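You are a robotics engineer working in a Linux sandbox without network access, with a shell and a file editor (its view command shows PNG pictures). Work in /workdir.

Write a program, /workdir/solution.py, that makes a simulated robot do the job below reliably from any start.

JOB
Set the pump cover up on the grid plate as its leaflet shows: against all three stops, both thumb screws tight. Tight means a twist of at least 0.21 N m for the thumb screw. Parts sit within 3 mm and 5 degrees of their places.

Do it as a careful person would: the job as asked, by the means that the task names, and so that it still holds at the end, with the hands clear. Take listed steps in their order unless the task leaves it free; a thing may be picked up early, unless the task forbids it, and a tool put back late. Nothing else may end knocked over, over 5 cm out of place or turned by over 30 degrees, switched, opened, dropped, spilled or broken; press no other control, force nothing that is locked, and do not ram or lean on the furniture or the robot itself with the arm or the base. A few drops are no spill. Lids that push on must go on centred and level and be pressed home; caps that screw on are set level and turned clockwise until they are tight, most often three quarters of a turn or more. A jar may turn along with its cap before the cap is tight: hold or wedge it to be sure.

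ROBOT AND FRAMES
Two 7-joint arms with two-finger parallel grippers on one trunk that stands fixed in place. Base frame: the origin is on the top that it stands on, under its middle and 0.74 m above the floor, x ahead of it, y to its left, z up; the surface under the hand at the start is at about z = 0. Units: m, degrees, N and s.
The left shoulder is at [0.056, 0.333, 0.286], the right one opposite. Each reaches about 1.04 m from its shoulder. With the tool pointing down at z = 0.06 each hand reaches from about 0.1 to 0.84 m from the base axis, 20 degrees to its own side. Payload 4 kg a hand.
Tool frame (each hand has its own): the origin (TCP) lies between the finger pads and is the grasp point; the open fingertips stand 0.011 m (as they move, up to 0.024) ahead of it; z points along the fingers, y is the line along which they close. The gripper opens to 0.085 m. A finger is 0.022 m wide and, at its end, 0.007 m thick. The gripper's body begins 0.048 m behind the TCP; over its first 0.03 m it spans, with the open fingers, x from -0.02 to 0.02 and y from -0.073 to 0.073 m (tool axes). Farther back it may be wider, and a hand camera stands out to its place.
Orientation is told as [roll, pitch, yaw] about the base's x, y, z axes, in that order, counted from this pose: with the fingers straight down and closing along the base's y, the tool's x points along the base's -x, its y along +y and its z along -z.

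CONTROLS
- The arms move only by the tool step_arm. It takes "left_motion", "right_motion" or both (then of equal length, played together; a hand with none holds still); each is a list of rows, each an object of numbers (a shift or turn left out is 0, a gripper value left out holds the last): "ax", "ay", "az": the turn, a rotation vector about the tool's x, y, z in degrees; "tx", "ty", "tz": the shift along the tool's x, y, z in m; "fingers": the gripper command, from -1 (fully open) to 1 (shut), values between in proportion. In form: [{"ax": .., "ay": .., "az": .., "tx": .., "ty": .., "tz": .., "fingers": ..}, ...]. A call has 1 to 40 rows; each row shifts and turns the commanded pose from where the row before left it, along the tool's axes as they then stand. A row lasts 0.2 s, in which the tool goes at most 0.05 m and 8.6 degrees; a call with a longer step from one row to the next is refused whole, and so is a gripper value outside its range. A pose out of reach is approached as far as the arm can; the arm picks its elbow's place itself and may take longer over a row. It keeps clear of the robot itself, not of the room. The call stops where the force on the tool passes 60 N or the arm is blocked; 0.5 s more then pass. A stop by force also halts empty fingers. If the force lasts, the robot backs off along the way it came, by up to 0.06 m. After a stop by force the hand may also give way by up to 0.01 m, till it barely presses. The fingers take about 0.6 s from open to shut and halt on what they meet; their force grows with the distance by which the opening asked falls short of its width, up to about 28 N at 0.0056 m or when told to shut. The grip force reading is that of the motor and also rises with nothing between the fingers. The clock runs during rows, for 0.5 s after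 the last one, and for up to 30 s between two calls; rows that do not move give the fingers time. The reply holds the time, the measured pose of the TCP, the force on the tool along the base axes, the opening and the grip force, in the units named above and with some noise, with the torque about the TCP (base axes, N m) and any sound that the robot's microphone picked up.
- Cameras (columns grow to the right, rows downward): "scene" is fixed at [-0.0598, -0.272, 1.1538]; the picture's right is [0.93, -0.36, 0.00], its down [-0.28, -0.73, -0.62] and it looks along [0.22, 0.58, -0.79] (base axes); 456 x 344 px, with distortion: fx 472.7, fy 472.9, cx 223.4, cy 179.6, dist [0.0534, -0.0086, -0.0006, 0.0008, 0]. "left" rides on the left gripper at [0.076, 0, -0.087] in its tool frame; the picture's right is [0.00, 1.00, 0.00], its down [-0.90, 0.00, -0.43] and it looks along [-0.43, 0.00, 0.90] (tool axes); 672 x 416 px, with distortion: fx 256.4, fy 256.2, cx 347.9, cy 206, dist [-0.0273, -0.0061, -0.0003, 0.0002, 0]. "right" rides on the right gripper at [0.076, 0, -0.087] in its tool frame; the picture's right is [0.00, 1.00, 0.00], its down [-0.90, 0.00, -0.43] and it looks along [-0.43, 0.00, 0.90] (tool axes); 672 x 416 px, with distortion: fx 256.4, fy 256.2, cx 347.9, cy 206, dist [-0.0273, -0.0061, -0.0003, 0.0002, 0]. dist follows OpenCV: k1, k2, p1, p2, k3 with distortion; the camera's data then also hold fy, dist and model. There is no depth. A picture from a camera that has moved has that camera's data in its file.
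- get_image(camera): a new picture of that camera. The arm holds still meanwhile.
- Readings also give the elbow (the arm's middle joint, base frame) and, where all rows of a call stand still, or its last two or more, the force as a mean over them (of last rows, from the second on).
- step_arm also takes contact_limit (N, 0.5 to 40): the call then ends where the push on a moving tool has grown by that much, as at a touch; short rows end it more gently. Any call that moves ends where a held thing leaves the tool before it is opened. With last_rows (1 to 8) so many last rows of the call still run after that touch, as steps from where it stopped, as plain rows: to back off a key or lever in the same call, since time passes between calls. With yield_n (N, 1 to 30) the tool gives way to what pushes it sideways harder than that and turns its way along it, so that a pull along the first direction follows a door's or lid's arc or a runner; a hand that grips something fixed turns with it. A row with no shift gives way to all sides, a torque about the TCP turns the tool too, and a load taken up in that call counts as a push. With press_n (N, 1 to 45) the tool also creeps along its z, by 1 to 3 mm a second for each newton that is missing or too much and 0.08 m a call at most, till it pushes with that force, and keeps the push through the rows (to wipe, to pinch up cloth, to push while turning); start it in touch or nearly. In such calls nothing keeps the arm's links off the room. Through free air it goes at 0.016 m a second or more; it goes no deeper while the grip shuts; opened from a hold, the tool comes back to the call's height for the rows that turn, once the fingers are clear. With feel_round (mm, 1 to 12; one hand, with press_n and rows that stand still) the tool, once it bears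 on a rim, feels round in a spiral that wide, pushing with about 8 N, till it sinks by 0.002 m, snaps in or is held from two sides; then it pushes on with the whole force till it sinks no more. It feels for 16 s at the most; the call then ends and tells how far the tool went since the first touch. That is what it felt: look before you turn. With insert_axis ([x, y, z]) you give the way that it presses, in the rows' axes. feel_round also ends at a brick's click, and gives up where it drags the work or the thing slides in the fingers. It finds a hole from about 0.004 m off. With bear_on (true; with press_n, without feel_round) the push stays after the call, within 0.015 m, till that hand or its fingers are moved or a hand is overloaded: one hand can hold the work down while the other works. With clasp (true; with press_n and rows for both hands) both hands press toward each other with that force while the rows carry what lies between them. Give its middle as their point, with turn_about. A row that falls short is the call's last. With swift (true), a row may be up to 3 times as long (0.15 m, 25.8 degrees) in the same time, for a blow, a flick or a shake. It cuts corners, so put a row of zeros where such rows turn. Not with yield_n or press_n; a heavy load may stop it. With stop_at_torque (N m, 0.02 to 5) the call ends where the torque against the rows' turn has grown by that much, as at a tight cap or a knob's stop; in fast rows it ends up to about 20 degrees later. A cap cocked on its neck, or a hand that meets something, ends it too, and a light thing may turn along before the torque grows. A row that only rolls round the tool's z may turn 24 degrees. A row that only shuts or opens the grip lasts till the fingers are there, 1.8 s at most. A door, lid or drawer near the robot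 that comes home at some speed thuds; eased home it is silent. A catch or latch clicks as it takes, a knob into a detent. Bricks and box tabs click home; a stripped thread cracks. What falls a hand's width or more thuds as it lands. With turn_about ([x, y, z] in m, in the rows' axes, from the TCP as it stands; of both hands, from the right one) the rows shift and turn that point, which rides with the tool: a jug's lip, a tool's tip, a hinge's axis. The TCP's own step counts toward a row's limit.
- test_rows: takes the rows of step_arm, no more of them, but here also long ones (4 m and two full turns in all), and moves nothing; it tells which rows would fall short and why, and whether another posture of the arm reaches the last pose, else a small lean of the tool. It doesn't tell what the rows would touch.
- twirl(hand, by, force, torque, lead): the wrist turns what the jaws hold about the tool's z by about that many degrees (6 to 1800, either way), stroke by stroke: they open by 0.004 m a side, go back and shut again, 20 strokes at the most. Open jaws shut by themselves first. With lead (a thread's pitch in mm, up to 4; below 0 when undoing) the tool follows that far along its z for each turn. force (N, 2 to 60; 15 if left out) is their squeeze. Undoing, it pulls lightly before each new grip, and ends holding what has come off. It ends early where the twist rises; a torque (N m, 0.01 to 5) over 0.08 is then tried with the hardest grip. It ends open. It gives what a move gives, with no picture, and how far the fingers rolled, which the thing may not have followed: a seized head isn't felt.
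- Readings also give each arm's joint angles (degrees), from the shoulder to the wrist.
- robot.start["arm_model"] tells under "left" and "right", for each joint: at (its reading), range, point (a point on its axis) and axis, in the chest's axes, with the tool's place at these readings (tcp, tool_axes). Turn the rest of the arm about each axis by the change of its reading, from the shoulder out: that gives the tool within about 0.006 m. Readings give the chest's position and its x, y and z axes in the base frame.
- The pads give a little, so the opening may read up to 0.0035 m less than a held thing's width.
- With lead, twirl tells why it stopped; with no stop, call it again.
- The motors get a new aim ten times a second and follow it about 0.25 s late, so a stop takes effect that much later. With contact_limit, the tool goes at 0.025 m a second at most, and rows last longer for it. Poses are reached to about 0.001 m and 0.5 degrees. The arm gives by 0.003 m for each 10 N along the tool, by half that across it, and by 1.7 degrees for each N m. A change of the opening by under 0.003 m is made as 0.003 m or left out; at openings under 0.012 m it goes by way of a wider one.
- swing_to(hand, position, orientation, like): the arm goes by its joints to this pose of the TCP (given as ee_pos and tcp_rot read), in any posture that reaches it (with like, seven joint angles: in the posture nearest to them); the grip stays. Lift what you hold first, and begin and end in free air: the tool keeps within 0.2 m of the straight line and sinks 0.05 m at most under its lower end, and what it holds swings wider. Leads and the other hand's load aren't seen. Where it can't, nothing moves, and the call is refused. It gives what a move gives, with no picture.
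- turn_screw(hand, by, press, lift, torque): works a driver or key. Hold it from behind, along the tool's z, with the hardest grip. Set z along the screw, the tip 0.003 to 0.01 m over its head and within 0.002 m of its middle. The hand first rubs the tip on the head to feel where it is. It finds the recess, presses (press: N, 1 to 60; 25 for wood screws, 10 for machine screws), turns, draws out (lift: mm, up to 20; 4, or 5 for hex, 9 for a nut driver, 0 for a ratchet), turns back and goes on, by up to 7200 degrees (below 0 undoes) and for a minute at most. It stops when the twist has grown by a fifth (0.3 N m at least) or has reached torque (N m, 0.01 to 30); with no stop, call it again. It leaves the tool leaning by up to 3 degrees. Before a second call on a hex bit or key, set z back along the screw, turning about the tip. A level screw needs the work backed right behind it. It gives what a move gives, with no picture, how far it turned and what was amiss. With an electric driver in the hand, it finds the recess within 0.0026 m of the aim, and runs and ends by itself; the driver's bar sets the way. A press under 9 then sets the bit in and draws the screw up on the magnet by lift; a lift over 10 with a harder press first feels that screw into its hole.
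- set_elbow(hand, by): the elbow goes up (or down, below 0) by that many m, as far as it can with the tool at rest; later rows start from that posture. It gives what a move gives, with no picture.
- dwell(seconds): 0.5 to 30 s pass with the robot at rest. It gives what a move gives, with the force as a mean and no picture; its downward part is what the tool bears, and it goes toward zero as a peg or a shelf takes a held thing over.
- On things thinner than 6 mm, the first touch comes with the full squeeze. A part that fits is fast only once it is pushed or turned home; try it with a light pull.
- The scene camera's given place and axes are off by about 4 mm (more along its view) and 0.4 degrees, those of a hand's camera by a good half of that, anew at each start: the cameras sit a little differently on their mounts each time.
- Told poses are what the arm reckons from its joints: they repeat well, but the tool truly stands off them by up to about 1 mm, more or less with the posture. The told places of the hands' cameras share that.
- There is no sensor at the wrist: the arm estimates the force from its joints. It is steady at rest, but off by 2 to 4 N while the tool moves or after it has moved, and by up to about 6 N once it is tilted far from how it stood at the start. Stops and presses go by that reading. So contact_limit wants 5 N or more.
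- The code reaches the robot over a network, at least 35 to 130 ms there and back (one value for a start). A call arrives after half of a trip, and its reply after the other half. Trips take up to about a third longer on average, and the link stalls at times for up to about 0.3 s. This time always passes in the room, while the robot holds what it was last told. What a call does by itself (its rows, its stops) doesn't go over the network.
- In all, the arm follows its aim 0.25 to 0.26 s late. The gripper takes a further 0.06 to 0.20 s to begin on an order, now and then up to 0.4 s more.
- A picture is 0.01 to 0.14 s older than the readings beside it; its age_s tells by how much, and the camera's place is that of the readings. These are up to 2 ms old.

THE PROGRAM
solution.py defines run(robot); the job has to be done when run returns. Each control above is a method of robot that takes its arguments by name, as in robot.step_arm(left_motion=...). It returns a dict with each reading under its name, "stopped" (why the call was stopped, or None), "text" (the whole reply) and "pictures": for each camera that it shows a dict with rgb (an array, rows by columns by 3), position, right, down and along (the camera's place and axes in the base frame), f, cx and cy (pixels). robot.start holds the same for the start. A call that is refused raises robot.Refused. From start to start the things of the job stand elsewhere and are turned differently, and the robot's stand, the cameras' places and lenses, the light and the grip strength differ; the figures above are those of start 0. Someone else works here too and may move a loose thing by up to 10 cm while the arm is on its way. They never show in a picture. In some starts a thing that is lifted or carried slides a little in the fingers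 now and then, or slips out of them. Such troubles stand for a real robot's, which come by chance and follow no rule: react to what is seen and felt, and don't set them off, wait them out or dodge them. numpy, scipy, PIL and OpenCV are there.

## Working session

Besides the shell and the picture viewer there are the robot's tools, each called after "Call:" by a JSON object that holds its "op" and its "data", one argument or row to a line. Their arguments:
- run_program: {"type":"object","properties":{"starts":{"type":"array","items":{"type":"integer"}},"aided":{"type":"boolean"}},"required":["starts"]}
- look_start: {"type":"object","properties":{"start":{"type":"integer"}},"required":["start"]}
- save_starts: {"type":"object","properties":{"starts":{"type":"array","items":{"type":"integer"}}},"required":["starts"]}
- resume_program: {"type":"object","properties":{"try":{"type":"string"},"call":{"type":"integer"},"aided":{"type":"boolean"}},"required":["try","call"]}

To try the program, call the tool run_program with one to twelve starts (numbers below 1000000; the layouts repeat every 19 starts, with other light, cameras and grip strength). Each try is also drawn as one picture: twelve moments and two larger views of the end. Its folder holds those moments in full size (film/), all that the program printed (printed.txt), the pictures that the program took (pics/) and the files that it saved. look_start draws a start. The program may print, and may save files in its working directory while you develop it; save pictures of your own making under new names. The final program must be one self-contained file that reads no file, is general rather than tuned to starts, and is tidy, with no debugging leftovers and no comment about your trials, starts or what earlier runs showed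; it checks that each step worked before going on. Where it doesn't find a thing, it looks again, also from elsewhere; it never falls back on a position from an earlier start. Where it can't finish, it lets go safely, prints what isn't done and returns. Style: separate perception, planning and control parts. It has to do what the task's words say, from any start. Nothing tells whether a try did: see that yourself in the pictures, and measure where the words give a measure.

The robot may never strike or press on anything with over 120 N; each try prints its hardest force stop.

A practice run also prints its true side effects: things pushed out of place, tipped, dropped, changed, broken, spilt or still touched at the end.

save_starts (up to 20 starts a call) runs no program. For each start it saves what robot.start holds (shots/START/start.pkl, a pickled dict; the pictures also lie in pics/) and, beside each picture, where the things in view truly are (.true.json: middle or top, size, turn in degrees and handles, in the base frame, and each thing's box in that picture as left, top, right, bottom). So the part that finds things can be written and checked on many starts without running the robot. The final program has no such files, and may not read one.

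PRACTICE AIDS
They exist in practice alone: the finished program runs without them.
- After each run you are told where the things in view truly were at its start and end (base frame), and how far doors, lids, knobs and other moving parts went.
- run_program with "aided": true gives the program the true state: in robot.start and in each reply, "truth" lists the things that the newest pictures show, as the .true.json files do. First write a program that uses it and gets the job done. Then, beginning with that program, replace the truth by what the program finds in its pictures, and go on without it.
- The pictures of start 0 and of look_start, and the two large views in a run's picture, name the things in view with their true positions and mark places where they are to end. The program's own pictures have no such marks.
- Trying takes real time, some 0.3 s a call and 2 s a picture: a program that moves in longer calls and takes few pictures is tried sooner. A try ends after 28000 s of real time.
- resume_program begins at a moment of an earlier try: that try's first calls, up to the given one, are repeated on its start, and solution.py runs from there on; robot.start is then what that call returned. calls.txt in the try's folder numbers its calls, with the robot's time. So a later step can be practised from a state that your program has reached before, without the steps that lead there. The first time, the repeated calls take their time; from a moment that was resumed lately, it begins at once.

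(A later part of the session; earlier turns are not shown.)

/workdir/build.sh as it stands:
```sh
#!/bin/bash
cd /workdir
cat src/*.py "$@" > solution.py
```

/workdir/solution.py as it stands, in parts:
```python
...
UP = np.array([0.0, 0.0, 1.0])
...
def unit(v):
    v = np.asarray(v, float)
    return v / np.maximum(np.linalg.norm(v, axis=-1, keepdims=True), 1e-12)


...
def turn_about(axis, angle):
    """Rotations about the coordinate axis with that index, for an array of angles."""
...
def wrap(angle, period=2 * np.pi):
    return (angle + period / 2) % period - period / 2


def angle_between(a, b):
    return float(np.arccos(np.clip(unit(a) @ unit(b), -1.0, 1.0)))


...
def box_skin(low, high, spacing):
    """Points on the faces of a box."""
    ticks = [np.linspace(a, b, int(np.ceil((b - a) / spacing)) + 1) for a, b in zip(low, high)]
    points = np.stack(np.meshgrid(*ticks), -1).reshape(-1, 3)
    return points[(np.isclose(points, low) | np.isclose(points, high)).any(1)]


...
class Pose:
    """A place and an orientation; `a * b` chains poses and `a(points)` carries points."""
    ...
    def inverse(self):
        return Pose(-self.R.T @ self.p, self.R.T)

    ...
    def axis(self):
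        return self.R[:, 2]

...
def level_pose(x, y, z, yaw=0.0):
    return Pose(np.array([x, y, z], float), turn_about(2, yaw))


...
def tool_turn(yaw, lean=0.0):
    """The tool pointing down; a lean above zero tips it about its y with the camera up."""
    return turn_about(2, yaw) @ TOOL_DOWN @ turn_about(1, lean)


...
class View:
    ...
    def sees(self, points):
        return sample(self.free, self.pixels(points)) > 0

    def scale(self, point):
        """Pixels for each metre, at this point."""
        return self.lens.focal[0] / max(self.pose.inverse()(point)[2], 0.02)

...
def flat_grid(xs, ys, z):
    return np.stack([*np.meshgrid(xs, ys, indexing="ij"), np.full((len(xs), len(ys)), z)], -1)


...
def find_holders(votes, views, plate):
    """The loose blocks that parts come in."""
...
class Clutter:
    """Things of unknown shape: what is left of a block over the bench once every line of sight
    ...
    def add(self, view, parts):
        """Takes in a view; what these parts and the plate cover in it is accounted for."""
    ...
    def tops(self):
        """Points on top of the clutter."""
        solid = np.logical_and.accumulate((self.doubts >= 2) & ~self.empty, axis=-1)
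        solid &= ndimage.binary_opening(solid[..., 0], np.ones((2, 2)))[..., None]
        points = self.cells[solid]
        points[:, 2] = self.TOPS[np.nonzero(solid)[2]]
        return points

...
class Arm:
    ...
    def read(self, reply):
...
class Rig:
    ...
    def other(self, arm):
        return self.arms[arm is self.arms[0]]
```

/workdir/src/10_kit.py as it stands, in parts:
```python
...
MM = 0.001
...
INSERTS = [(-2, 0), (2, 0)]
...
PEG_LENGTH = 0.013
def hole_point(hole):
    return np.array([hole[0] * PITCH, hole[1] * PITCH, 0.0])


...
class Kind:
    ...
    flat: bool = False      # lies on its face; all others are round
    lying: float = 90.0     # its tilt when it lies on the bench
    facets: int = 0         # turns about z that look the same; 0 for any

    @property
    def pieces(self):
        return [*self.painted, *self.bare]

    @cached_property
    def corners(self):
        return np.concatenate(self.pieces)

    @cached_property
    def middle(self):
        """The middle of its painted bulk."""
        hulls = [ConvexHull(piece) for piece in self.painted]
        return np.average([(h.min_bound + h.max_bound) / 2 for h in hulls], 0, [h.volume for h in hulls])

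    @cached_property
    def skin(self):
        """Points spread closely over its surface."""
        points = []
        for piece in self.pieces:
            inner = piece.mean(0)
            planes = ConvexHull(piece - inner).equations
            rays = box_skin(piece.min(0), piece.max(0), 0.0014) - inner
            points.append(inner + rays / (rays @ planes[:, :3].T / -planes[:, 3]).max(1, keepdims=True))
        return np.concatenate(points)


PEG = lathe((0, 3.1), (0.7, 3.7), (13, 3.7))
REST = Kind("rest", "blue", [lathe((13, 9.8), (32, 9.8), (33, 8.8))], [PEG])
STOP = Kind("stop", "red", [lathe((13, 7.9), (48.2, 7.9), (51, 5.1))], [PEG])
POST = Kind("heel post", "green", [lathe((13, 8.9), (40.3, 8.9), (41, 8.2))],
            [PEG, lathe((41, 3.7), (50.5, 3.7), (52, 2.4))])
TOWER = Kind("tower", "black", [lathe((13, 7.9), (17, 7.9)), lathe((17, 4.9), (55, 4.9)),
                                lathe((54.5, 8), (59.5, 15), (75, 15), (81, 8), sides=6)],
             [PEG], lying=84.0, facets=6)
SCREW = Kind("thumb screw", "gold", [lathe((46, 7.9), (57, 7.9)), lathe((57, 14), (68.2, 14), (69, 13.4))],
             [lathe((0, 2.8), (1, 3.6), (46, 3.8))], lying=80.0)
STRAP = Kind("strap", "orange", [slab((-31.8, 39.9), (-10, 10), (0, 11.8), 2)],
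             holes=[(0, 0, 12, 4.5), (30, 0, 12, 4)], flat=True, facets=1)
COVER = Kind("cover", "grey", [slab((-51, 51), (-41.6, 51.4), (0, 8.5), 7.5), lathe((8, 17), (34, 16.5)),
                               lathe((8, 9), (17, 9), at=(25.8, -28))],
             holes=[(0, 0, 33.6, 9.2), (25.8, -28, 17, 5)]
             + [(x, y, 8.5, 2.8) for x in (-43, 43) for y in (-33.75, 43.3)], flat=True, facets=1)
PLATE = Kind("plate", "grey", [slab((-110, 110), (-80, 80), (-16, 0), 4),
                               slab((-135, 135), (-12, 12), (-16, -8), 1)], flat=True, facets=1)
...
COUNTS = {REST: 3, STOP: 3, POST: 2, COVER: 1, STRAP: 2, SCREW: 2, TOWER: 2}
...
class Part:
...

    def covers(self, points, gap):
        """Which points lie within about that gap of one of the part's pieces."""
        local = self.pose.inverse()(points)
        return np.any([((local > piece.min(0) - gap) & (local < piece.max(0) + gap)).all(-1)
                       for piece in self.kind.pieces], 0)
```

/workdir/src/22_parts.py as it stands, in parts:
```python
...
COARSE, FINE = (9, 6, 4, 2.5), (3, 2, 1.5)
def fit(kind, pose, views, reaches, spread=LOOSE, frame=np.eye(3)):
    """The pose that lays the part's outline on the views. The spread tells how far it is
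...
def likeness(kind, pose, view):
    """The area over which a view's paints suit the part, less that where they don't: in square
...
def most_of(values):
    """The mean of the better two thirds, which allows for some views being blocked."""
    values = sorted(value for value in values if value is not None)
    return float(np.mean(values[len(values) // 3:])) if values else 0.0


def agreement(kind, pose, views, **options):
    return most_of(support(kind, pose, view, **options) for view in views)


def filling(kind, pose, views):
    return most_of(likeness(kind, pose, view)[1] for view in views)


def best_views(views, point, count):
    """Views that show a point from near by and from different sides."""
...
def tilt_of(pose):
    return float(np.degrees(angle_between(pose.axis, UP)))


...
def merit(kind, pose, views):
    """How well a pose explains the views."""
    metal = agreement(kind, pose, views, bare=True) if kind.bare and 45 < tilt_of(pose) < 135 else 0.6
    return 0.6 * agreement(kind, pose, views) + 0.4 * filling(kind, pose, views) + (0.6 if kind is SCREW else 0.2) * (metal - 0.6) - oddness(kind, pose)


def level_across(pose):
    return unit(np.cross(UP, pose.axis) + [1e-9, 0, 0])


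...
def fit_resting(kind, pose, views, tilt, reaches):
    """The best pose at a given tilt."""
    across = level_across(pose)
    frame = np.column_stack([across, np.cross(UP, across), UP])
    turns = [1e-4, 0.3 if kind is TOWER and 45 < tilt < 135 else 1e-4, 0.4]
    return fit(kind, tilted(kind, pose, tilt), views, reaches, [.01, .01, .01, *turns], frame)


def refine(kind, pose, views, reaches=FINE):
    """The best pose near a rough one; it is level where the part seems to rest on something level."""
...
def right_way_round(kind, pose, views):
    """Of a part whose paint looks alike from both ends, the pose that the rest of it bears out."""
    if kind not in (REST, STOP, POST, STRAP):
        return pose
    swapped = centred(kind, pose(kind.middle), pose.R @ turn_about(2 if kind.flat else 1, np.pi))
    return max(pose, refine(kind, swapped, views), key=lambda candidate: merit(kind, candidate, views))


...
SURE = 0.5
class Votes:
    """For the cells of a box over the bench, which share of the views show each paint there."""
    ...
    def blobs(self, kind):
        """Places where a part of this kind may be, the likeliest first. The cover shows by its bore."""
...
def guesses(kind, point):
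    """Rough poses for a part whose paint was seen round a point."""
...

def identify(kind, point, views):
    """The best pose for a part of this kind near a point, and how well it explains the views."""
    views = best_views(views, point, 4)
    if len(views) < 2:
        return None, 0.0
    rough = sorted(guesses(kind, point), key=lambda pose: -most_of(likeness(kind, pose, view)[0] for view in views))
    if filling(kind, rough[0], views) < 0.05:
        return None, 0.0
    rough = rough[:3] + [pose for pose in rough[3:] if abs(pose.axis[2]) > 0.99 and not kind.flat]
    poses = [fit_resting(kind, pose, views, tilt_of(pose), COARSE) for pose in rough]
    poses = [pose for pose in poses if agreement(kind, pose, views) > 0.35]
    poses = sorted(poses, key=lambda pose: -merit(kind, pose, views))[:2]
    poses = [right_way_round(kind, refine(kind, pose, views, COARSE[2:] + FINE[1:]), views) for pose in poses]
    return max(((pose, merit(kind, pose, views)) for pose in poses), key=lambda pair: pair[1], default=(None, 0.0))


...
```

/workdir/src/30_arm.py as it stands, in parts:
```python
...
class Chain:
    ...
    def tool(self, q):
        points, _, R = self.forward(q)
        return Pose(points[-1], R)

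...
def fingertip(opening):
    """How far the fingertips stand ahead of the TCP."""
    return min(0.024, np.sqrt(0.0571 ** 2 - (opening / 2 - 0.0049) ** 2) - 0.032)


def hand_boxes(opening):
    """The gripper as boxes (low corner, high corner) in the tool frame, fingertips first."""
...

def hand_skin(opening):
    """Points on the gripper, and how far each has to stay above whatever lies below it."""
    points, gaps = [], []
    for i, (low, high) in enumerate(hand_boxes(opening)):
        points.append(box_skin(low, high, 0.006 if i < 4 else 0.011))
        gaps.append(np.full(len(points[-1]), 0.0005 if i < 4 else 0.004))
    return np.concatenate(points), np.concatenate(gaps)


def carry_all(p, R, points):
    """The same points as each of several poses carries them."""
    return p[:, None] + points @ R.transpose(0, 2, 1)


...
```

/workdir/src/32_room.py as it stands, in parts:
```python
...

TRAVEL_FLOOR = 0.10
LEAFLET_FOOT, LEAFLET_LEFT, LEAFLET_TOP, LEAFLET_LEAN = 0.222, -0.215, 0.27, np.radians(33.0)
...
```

View /workdir/v/b.png

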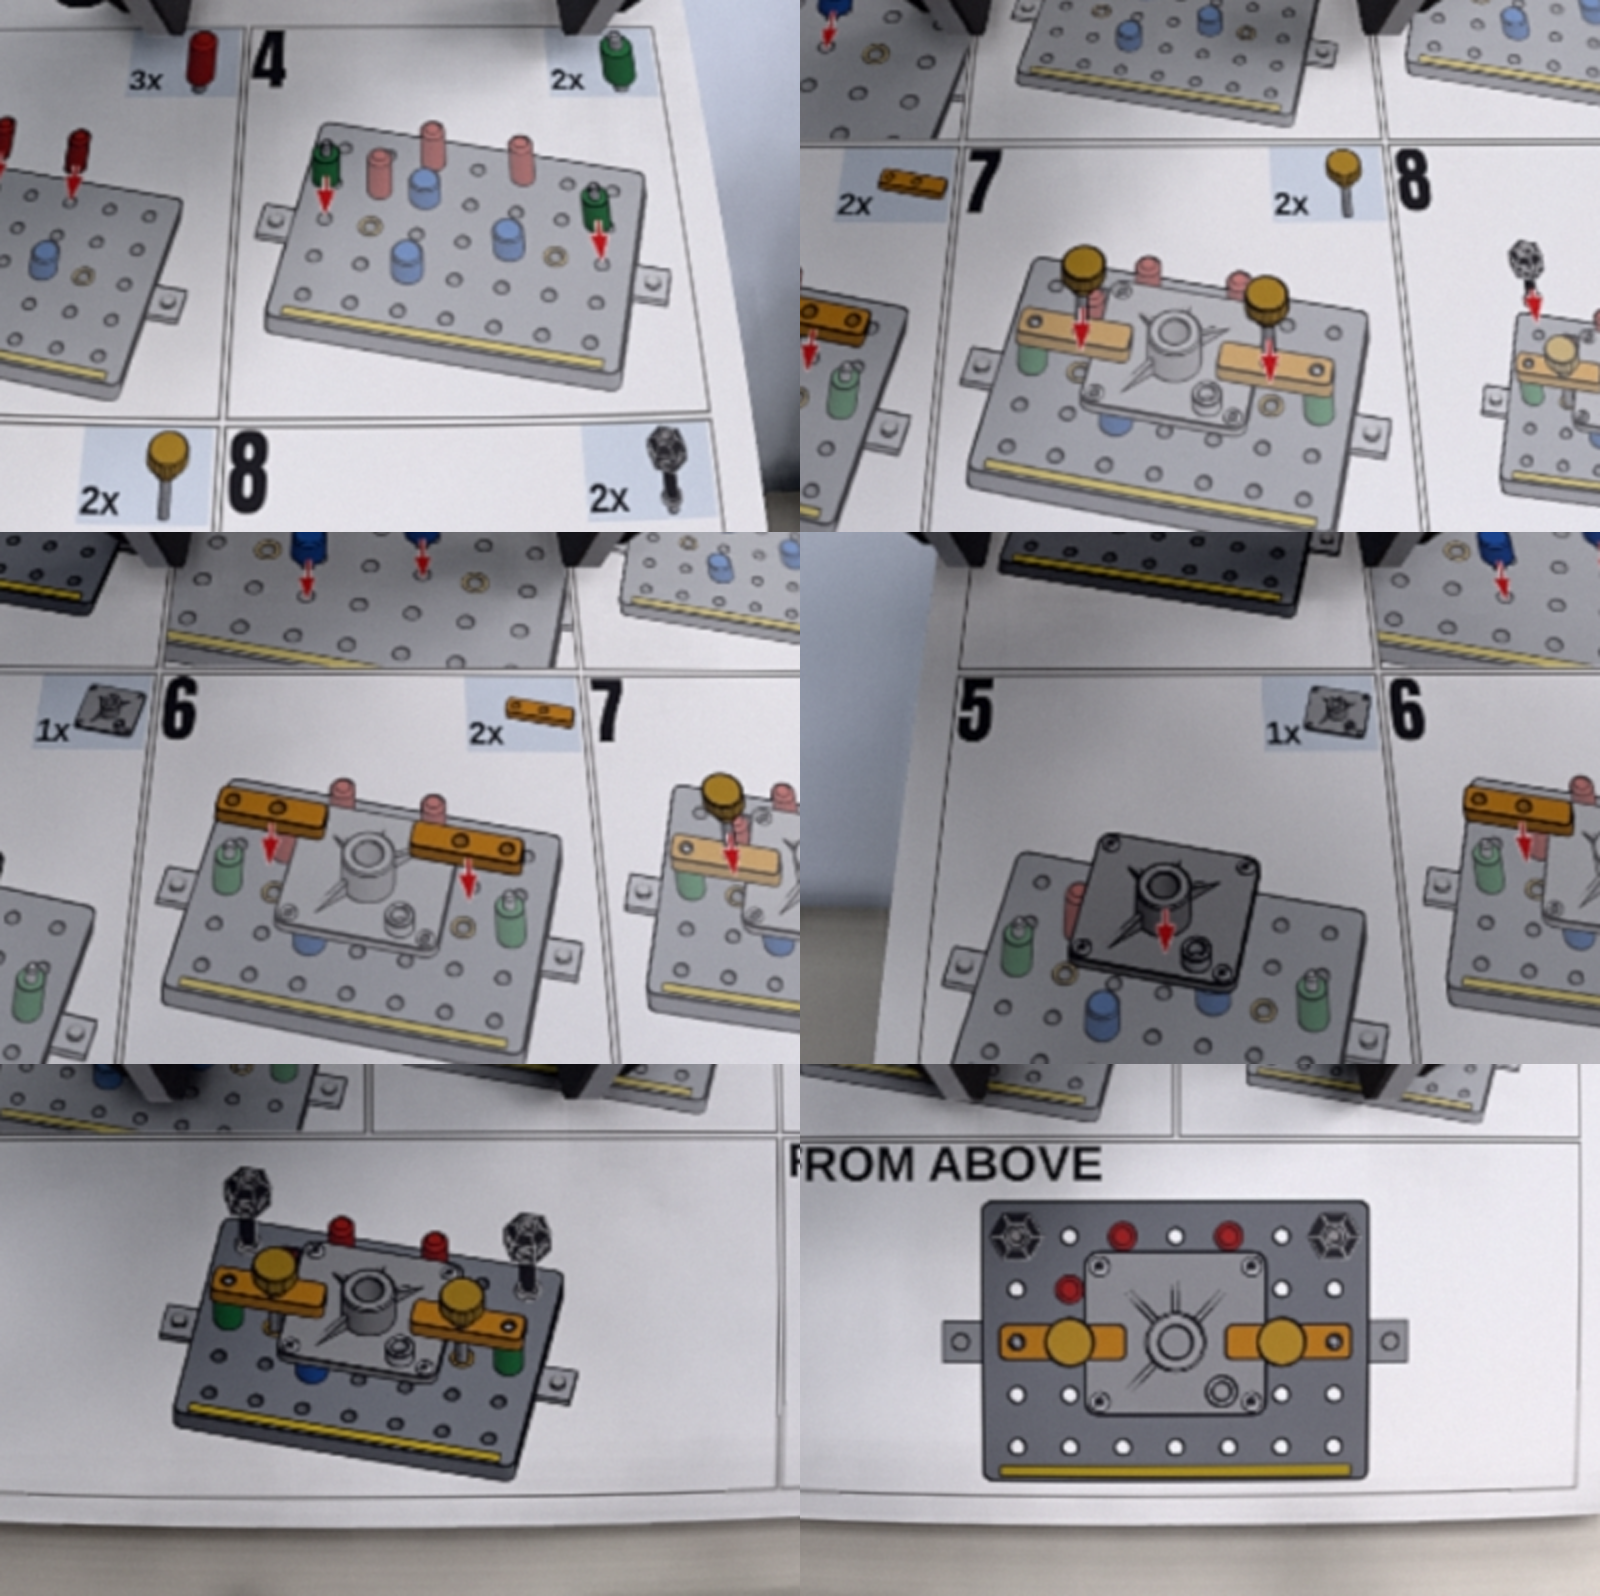

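```bash
cd /workdir && python3 - <<'EOF'
import re
p='src/10_kit.py'; s=open(p).read()
old=s[s.index('    @cached_property\n    def skin(self):'):s.index('PEG = lathe')]
new='''    @cached_property
    def planes(self):
        """For each piece, the planes of its faces."""
        return [np.unique(ConvexHull(piece).equations.round(6), axis=0) for piece in self.pieces]

    @cached_property
    def skin(self):
        """Points spread closely over its surface."""
        points = []
        for piece, planes in zip(self.pieces, self.planes):
            inner = piece.mean(0)
            rays = box_skin(piece.min(0), piece.max(0), 0.0014) - inner
            reach = rays @ planes[:, :3].T / -(planes[:, 3] + planes[:, :3] @ inner)
            points.append(inner + rays / reach.max(1, keepdims=True))
        return np.concatenate(points)

    def some_skin(self, count):
        return self.skin[np.random.default_rng(0).permutation(len(self.skin))[:count]]


'''
s=s.replace(old,new)
old=s[s.index('    def covers(self, points, gap):'):]
new='''    def covers(self, points, gap):
        """Which points lie within about that gap of the part; below zero, that deep in it."""
        local = self.pose.inverse()(points)
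        return np.any([(local @ planes[:, :3].T + planes[:, 3]).max(-1) < gap for planes in self.kind.planes], 0)

    def lies_under(self, other, gap):
        """Whether the other part is in the way of lifting this one."""
        points = other.pose(other.kind.some_skin(300))
        points = points[np.linalg.norm((points - self.middle)[:, :2], axis=1) < 0.08]
        return bool(self.covers(points - np.arange(0.005, 0.09, 0.005)[:, None, None] * UP, gap).any())


@dataclass(frozen=True, eq=False)
class Seat:
    """Where a part belongs, in the plate's frame."""
    kind: Kind
    hole: tuple
    height: float = -PEG_LENGTH
    yaw: float = 0.0

    def __str__(self):
        return f"{self.kind.name} at hole {self.hole}"

    @property
    def pose(self):
        return level_pose(*hole_point(self.hole)[:2], self.height, self.yaw)


REST_TOP, POST_SHOULDER, SCREW_TRAVEL = 0.020, 0.028, 0.006
LEAFLET = ([Seat(REST, hole) for hole in ((-1, 1), (-1, -1), (1, 0))]
           + [Seat(STOP, hole) for hole in ((-2, 1), (-1, 2), (1, 2))]
           + [Seat(POST, hole) for hole in ((-3, 0), (3, 0))]
           + [Seat(COVER, (0, 0), REST_TOP)]
           + [Seat(STRAP, (-2, 0), POST_SHOULDER, np.pi), Seat(STRAP, (2, 0), POST_SHOULDER)]
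           + [Seat(SCREW, hole, 0.0) for hole in INSERTS]
           + [Seat(TOWER, hole) for hole in ((-3, 2), (3, 2))])
SPARE_HOLES = [(-3, -2), (3, -2), (0, -2), (-2, -2), (2, -2)]
'''
s=s.replace(old,new); open(p,'w').write(s)

p='src/22_parts.py'; s=open(p).read()
old=s[s.index('def identify(kind, point, views):'):]
new='''def buried(kind, pose, blocks):
    """The share of a part that a pose would put inside the plate or a holder, other than in a hole."""
    if tilt_of(pose) < 15 and not kind.flat:
        return 0.0
    return sum(block.covers(pose(kind.some_skin(200)), -0.002).mean() for block in blocks)


def identify(kind, point, views, blocks, expected=()):
    """The best pose for a part of this kind near a point, and how well it explains the views."""
    def worth(pose):
        return merit(kind, pose, views) - 3 * buried(kind, pose, blocks)

    views = best_views(views, point, 4)
    if len(views) < 2:
        return None, 0.0
    rough = sorted((pose for pose in guesses(kind, point) if buried(kind, pose, blocks) < 0.15 or kind.flat),
                   key=lambda pose: -most_of(likeness(kind, pose, view)[0] for view in views))
    if filling(kind, rough[0], views) < 0.05:
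        return None, 0.0
    rough = rough[:3] + [pose for pose in rough[3:] if abs(pose.axis[2]) > 0.99 and not kind.flat]
    poses = [fit_resting(kind, pose, views, tilt_of(pose), COARSE) for pose in rough]
    poses = sorted((pose for pose in poses if agreement(kind, pose, views) > 0.35), key=worth)[-2:]
    poses = [right_way_round(kind, refine(kind, pose, views, COARSE[2:] + FINE[1:]), views)
             for pose in [*poses, *expected]]
    return max(((pose, worth(pose)) for pose in poses), key=lambda pair: pair[1], default=(None, 0.0))


def find_parts(kind, votes, views, blocks, known):
    """The parts of a kind that the views show, apart from known ones, each with its merit."""
    taken, found = [part for part in known if part.kind is kind], []
    for point in votes.blobs(kind):
        if not any(part.covers(point, 0.003) for part in taken):
            pose, sureness = identify(kind, point, views, blocks)
            if sureness > SURE and not any(part.covers(pose(kind.middle), 0.002) for part in taken):
                taken.append(Part(kind, pose))
                found.append((sureness, taken[-1]))
    return found

'''
s=s.replace(old,new); open(p,'w').write(s)
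p='src/32_room.py'; s=open(p).read()
s=s.replace('TRAVEL_FLOOR = 0.10','TRAVEL_FLOOR = 0.11'); open(p,'w').write(s)
EOF
cat > src/26_bench.py <<'EOF'


# ======================================================================================
# Perception: what is known of the bench
# ======================================================================================

TAPE = 0.32


def misfit(kind, pose, wanted):
    """How far a pose is from a wanted one: the shift of its middle, and its turn in degrees."""
    turn = angle_between(pose.axis, wanted.axis)
    if kind.facets:
        turn = max(turn, abs(wrap((wanted.inverse() * pose).yaw, 2 * np.pi / kind.facets)))
    return pose(kind.middle) - wanted(kind.middle), np.degrees(turn)


class Bench:
    """The plate, and everything that has been seen on it and round it."""

    def __init__(self, plate):
        self.plate = plate
        self.parts, self.holders = [], []
        self.clutter = Clutter(plate)

    @property
    def blocks(self):
        return [Part(PLATE, self.plate), *self.holders]

    def part_in(self, seat):
        """The part that sits in this seat, or None."""
        for part in self.parts:
            if part.kind is seat.kind:
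                shift, turn = misfit(part.kind, part.pose, self.plate * seat.pose)
                low = -SCREW_TRAVEL - 0.003 if part.kind is SCREW else -0.003
                if np.linalg.norm(shift[:2]) < (0.005 if part.kind is COVER else 0.003) and low < shift[2] < 0.003 and turn < 4.5:
                    return part
        return None

    def loose(self):
        seated = [self.part_in(seat) for seat in LEAFLET]
        return [part for part in self.parts if part not in seated]

    def missing(self):
        """How many of each kind have not been found."""
        short = {kind: count - sum(part.kind is kind for part in self.parts) for kind, count in COUNTS.items()}
        return {kind: count for kind, count in short.items() if count > 0}

    def search(self, views, votes):
        """Adds the likeliest of the missing parts. The things beyond the tape belong to another job."""
        def doubt(pair):
            return 0.2 * (self.plate.inverse()(pair[1].middle)[0] > TAPE) - pair[0]

        for kind, count in self.missing().items():
            found = sorted(find_parts(kind, votes, views, self.blocks, self.parts), key=doubt)
            self.parts += [part for _, part in found[:count]]

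    def search_near(self, views, point, reach=0.12):
        centre = self.plate.inverse()(point) * [1, 1, 0]
        self.search(views, Votes(views, self.plate, centre - reach, centre + reach))

    def take_stock(self, views):
        """Starts afresh from views of the whole bench; parts in their seats stay if they show there."""
        self.review(views)
        self.parts = [part for part in self.parts if part not in self.loose()]
        votes = Votes(views, self.plate)
        self.holders = find_holders(votes, views, self.plate)
        self.search(views, votes)
        self.clutter = Clutter(self.plate)
        for view in views:
            self.clutter.add(view, self.parts + self.holders)

    def shows(self, view, part, also=()):
        """Whether a view has a plain sight of where a part is thought to be."""
        points = part.pose(part.kind.some_skin(24))
        if view.sees(points).mean() < 0.9 or view.scale(part.middle) < 750:
            return False
        lines = unit(view.pose.p - points) * np.arange(0.012, 0.15, 0.006)[:, None, None] + points
        others = [other for other in [*self.parts, *self.holders, *also]
                  if other is not part and np.linalg.norm(other.middle - part.middle) < 0.2]
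        hidden = np.any([other.covers(lines, 0.001).any(0) for other in others], 0)
        return np.mean(hidden) < 0.3 and unit(view.pose.p - part.middle)[2] > 0.6

    def review(self, views, also=()):
        """Forgets the parts that the views show to have gone, and returns them."""
        gone = []
        for part in self.parts:
            shares = [likeness(part.kind, part.pose, view)[1] for view in views if self.shows(view, part, also)]
            if shares and max(shares) < -0.3:
                gone.append(part)
        self.parts = [part for part in self.parts if part not in gone]
        return gone

    def obstacles(self, without):
        """Points on everything but these parts."""
        things = [thing for thing in self.parts + self.blocks if thing not in without]
        strange = self.clutter.tops()[:, None] + flat_grid(*[np.array([-MM, 0, MM])] * 2, 0.0).reshape(-1, 3)
        return np.concatenate([thing.pose(thing.kind.skin) for thing in things] + [strange.reshape(-1, 3)])
EOF
cat > src/36_holds.py <<'EOF'


# ======================================================================================
# Planning: ways to hold a part, and room for the hand
# ======================================================================================

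@dataclass(frozen=True)
class Zone:
    """Where the pads can bear on a part, in millimetres: across its y once it is spun about its z."""
    width: float
    zs: tuple
    xs: tuple = (0, 0)
    spin: float = 0.0
    cost: float = 0.0


ZONES = {
    REST: [Zone(19.6, (13, 32))],
    STOP: [Zone(15.8, (13, 48))],
    POST: [Zone(17.8, (13, 40))],
    TOWER: [Zone(26, (59.5, 75), (-6, 6)), Zone(30, (59.5, 75), spin=30, cost=1.0), Zone(9.8, (17, 54), cost=0.6)],
    SCREW: [Zone(28, (57, 68)), Zone(15.8, (46, 57), cost=0.5), Zone(7.6, (15, 46), cost=0.8)],
    STRAP: [Zone(20, (0, 11.8), (-30, 38)), Zone(20, (0, 11.8), (-38, 30), spin=180)],
    COVER: [Zone(33.6, (12, 34), spin=spin) for spin in (90, 270)]}
LEANS = np.radians(np.arange(-150, 151, 15))
STEEPEST = np.radians(62)
PAD_HALF_WIDTH, PAD_LENGTH, PALM = 0.011, 0.037, -0.048


@dataclass(frozen=True, eq=False)
class Holds:
    """Places of the TCP in a part's frame that share one orientation and one opening."""
    width: float
    R: np.ndarray
    places: np.ndarray
    costs: np.ndarray


@lru_cache(maxsize=None)
def holds_of(kind):
    """The ways to hold a part so that the pads bear well on it and nothing else of the hand touches it."""
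    families = []
    for zone, lean in itertools.product(ZONES[kind], [0.0] if kind.flat else LEANS):
        spun, R = turn_about(2, np.radians(zone.spin)), tool_turn(np.radians(zone.spin), lean)
        width, tip = zone.width * MM, fingertip(zone.width * MM)
        contact = MM * np.array([(x, 0, z) for x in np.arange(zone.xs[0], zone.xs[1] + 1, 2)
                                 for z in np.arange(zone.zs[0], zone.zs[1] + .1, 1)]) @ spun.T
        places = MM * np.array([(x, 0, z) for x in np.arange(zone.xs[0] - 28, zone.xs[1] + 29, 2)
                                for z in np.arange(zone.zs[0] - 29, zone.zs[1] + 29, 2)]) @ spun.T
        x, _, z = np.moveaxis((contact - places[:, None]) @ R, -1, 0)
        depth = np.minimum(PAD_HALF_WIDTH - np.abs(x), np.minimum(tip - z, z - tip + PAD_LENGTH))
        length = np.max([np.where(depth > 0.001, a, -1).max(1) - np.where(depth > 0.001, a, 1).min(1)
                         for a in (x, z)], 0)
        depth = depth.max(1)
        good = (length > 0.0055) & (depth > 0.003)
        places, length, depth = places[good], length[good], depth[good]
        x, y, z = np.moveaxis((kind.some_skin(2500) - places[:, None]) @ R, -1, 0)
        between = (((np.abs(x) < PAD_HALF_WIDTH + 0.002) & (z < tip + 0.002))
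                   | ((np.abs(x) < 0.022) & (z < tip - PAD_LENGTH + 0.001)))
        good = ~(between & ((np.abs(y) > width / 2 + 0.0006) | (z < PALM + 0.004))).any(1)
        costs = zone.cost + 0.008 / (length + 0.001) + 0.004 / depth
        if kind is STRAP:
            costs += 15 * np.abs(places[:, 0] - 0.024)
        if good.any():
            families.append(Holds(width, R, places[good], costs[good]))
    return families


def spins_of(kind, pose):
    """The poses that look the same as this one; for a round part, a ring of them."""
    R = pose.R
    if not kind.facets and 15 < tilt_of(pose) < 165:
        R = np.column_stack([np.cross(level_across(pose), pose.axis), level_across(pose), pose.axis])
    count = kind.facets or 24
    return [Pose(pose.p, R @ turn_about(2, 2 * np.pi * i / count)) for i in range(count)]


class Clearance:
    """How far it is sideways from a point to the nearest thing that stands as high as it."""
    CELL, STEP, FAR = 0.001, 0.002, 0.1
    TIGHT = 0.0015

    def __init__(self, plate, points):
        self.low = np.array([*(plate.p[:2] - [0.42, 0.55]), -self.STEP])
        self.size = np.array([self.CELL, self.CELL, self.STEP])
        self.shape = np.array([720, 980, 55])
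        heights = np.zeros(self.shape[:2], np.float32)
        np.maximum.at(heights, self.cells(points)[:2], points[:, 2].astype(np.float32))
        heights = cv2.morphologyEx(heights, cv2.MORPH_CLOSE, np.ones((3, 3), np.uint8))
        self.room = np.zeros(self.shape[[2, 0, 1]], np.uint8)
        for level in range(1, self.shape[2]):
            free = (heights < (level - 1) * self.STEP + 0.0005).astype(np.uint8)
            self.room[level] = np.minimum(2 * cv2.distanceTransform(free, cv2.DIST_L2, 5), 2 * self.FAR / self.CELL)

    def cells(self, points):
        index = np.clip((points - self.low) / self.size, 0, self.shape - 1).astype(np.int32)
        return index[..., 0], index[..., 1], index[..., 2]

    def beside(self, points):
        i, j, level = self.cells(points)
        return (self.room[level, i, j] - 1.0) * self.CELL / 2

    def for_hand(self, width, R, places, margin=0.0):
        """The room round a hand that is just open enough for this width, at each place."""
        points, gaps = hand_skin(width + 2 * self.TIGHT)
        points = points @ R.T - (gaps[:, None] + margin) * UP
        points = points[np.argsort(points[:, 2])]
        points = points[points[:, 2] + places[:, 2].min() < self.shape[2] * self.STEP]
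        room = np.full(len(places), self.FAR)
        for batch in (points[:8], points[8::24], points):
            alive = room >= self.TIGHT
            if len(batch) and alive.any():
                room[alive] = self.beside(places[alive, None] + batch).min(1)
        return room

    def cost(self, width, R, places):
        """What the lack of room costs at each place; infinite where the hand does not fit."""
        room = self.for_hand(width, R, places)
        cost = np.where(room >= self.TIGHT, 0.008 / (np.maximum(room, 0) + self.TIGHT), np.inf)
        fits = np.isfinite(cost)
        if fits.any():
            cost[fits] += 0.5 * (self.for_hand(width, R, places[fits], margin=0.002) < self.TIGHT)
        return cost

    def opening(self, width, tool):
        """The opening that leaves as much room inside the fingers as outside, or None if there is too little."""
        room = self.for_hand(width, tool.R, tool.p[None], margin=-0.001)[0]
        if room < self.TIGHT / 2:
            return None
        return width + 2 * float(np.clip((self.TIGHT + room) / 2, 0.002, 0.008))
EOF
python3 - <<'EOF'
p='/workdir/src/30_arm.py'; s=open(p).read()
old=s[s.index('def hand_skin(opening):'):s.index('def carry_all')]
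new='''@lru_cache(maxsize=None)
def hand_skin(opening):
    """Points on the gripper and on the way it comes by, and how far each has to stay above things."""
    points, gaps = [], []
    for i, (low, high) in enumerate(hand_boxes(opening)):
        finger = i < 4
        points.append(box_skin(low - (0 if finger else 0.025) * UP, high, 0.0056 if finger else 0.012))
        gaps.append(np.full(len(points[-1]), 0.0008 if finger else 0.004))
    return np.concatenate(points), np.concatenate(gaps)


'''
s=s.replace(old,new); open(p,'w').write(s)
EOF
./build.sh && python3 - <<'EOF'
from solution import *
import time
for k in COUNTS:
    t=time.time();H=holds_of(k);print(k.name,len(H),sum(len(h.places) for h in H),round(time.time()-t,2),[round(h.costs.min(),2) for h in H][:12], len(k.skin))
print(len(hand_skin(.02)[0]))
EOF
```

```text
rest 21 4275 0.31 [np.float64(0.82), np.float64(0.92), np.float64(0.82), np.float64(0.78), np.float64(0.78), np.float64(0.78), np.float64(0.82), np.float64(0.92), np.float64(0.82), np.float64(0.78), np.float64(0.76), np.float64(0.78)] 1666
stop 21 6745 0.48 [np.float64(0.62), np.float64(0.75), np.float64(0.76), np.float64(0.76), np.float64(0.74), np.float64(0.76), np.float64(0.76), np.float64(0.75), np.float64(0.62), np.float64(0.59), np.float64(0.59), np.float64(0.59)] 1948
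heel post 21 5555 0.34 [np.float64(0.69), np.float64(0.76), np.float64(0.76), np.float64(0.76), np.float64(0.74), np.float64(0.76), np.float64(0.76), np.float64(0.76), np.float64(0.69), np.float64(0.66), np.float64(0.65), np.float64(0.66)] 1960
cover 2 112 0.04 [np.float64(0.73), np.float64(0.73)] 15600
strap 2 1690 0.38 [np.float64(0.8), np.float64(0.8)] 2768
thumb screw 41 4743 0.94 [np.float64(1.12), np.float64(1.27), np.float64(1.12), np.float64(1.05), np.float64(1.03), np.float64(1.05), np.float64(1.12), np.float64(1.27), np.float64(1.12), np.float64(1.05), np.float64(1.03), np.float64(1.05)] 3062
tower 56 10717 1.32 [np.float64(0.76), np.float64(0.76), np.float64(0.76), np.float64(0.79), np.float64(0.86), np.float64(0.79), np.float64(0.76), np.float64(0.76), np.float64(0.76), np.float64(0.79), np.float64(0.86), np.float64(0.79)] 4170
1492
```

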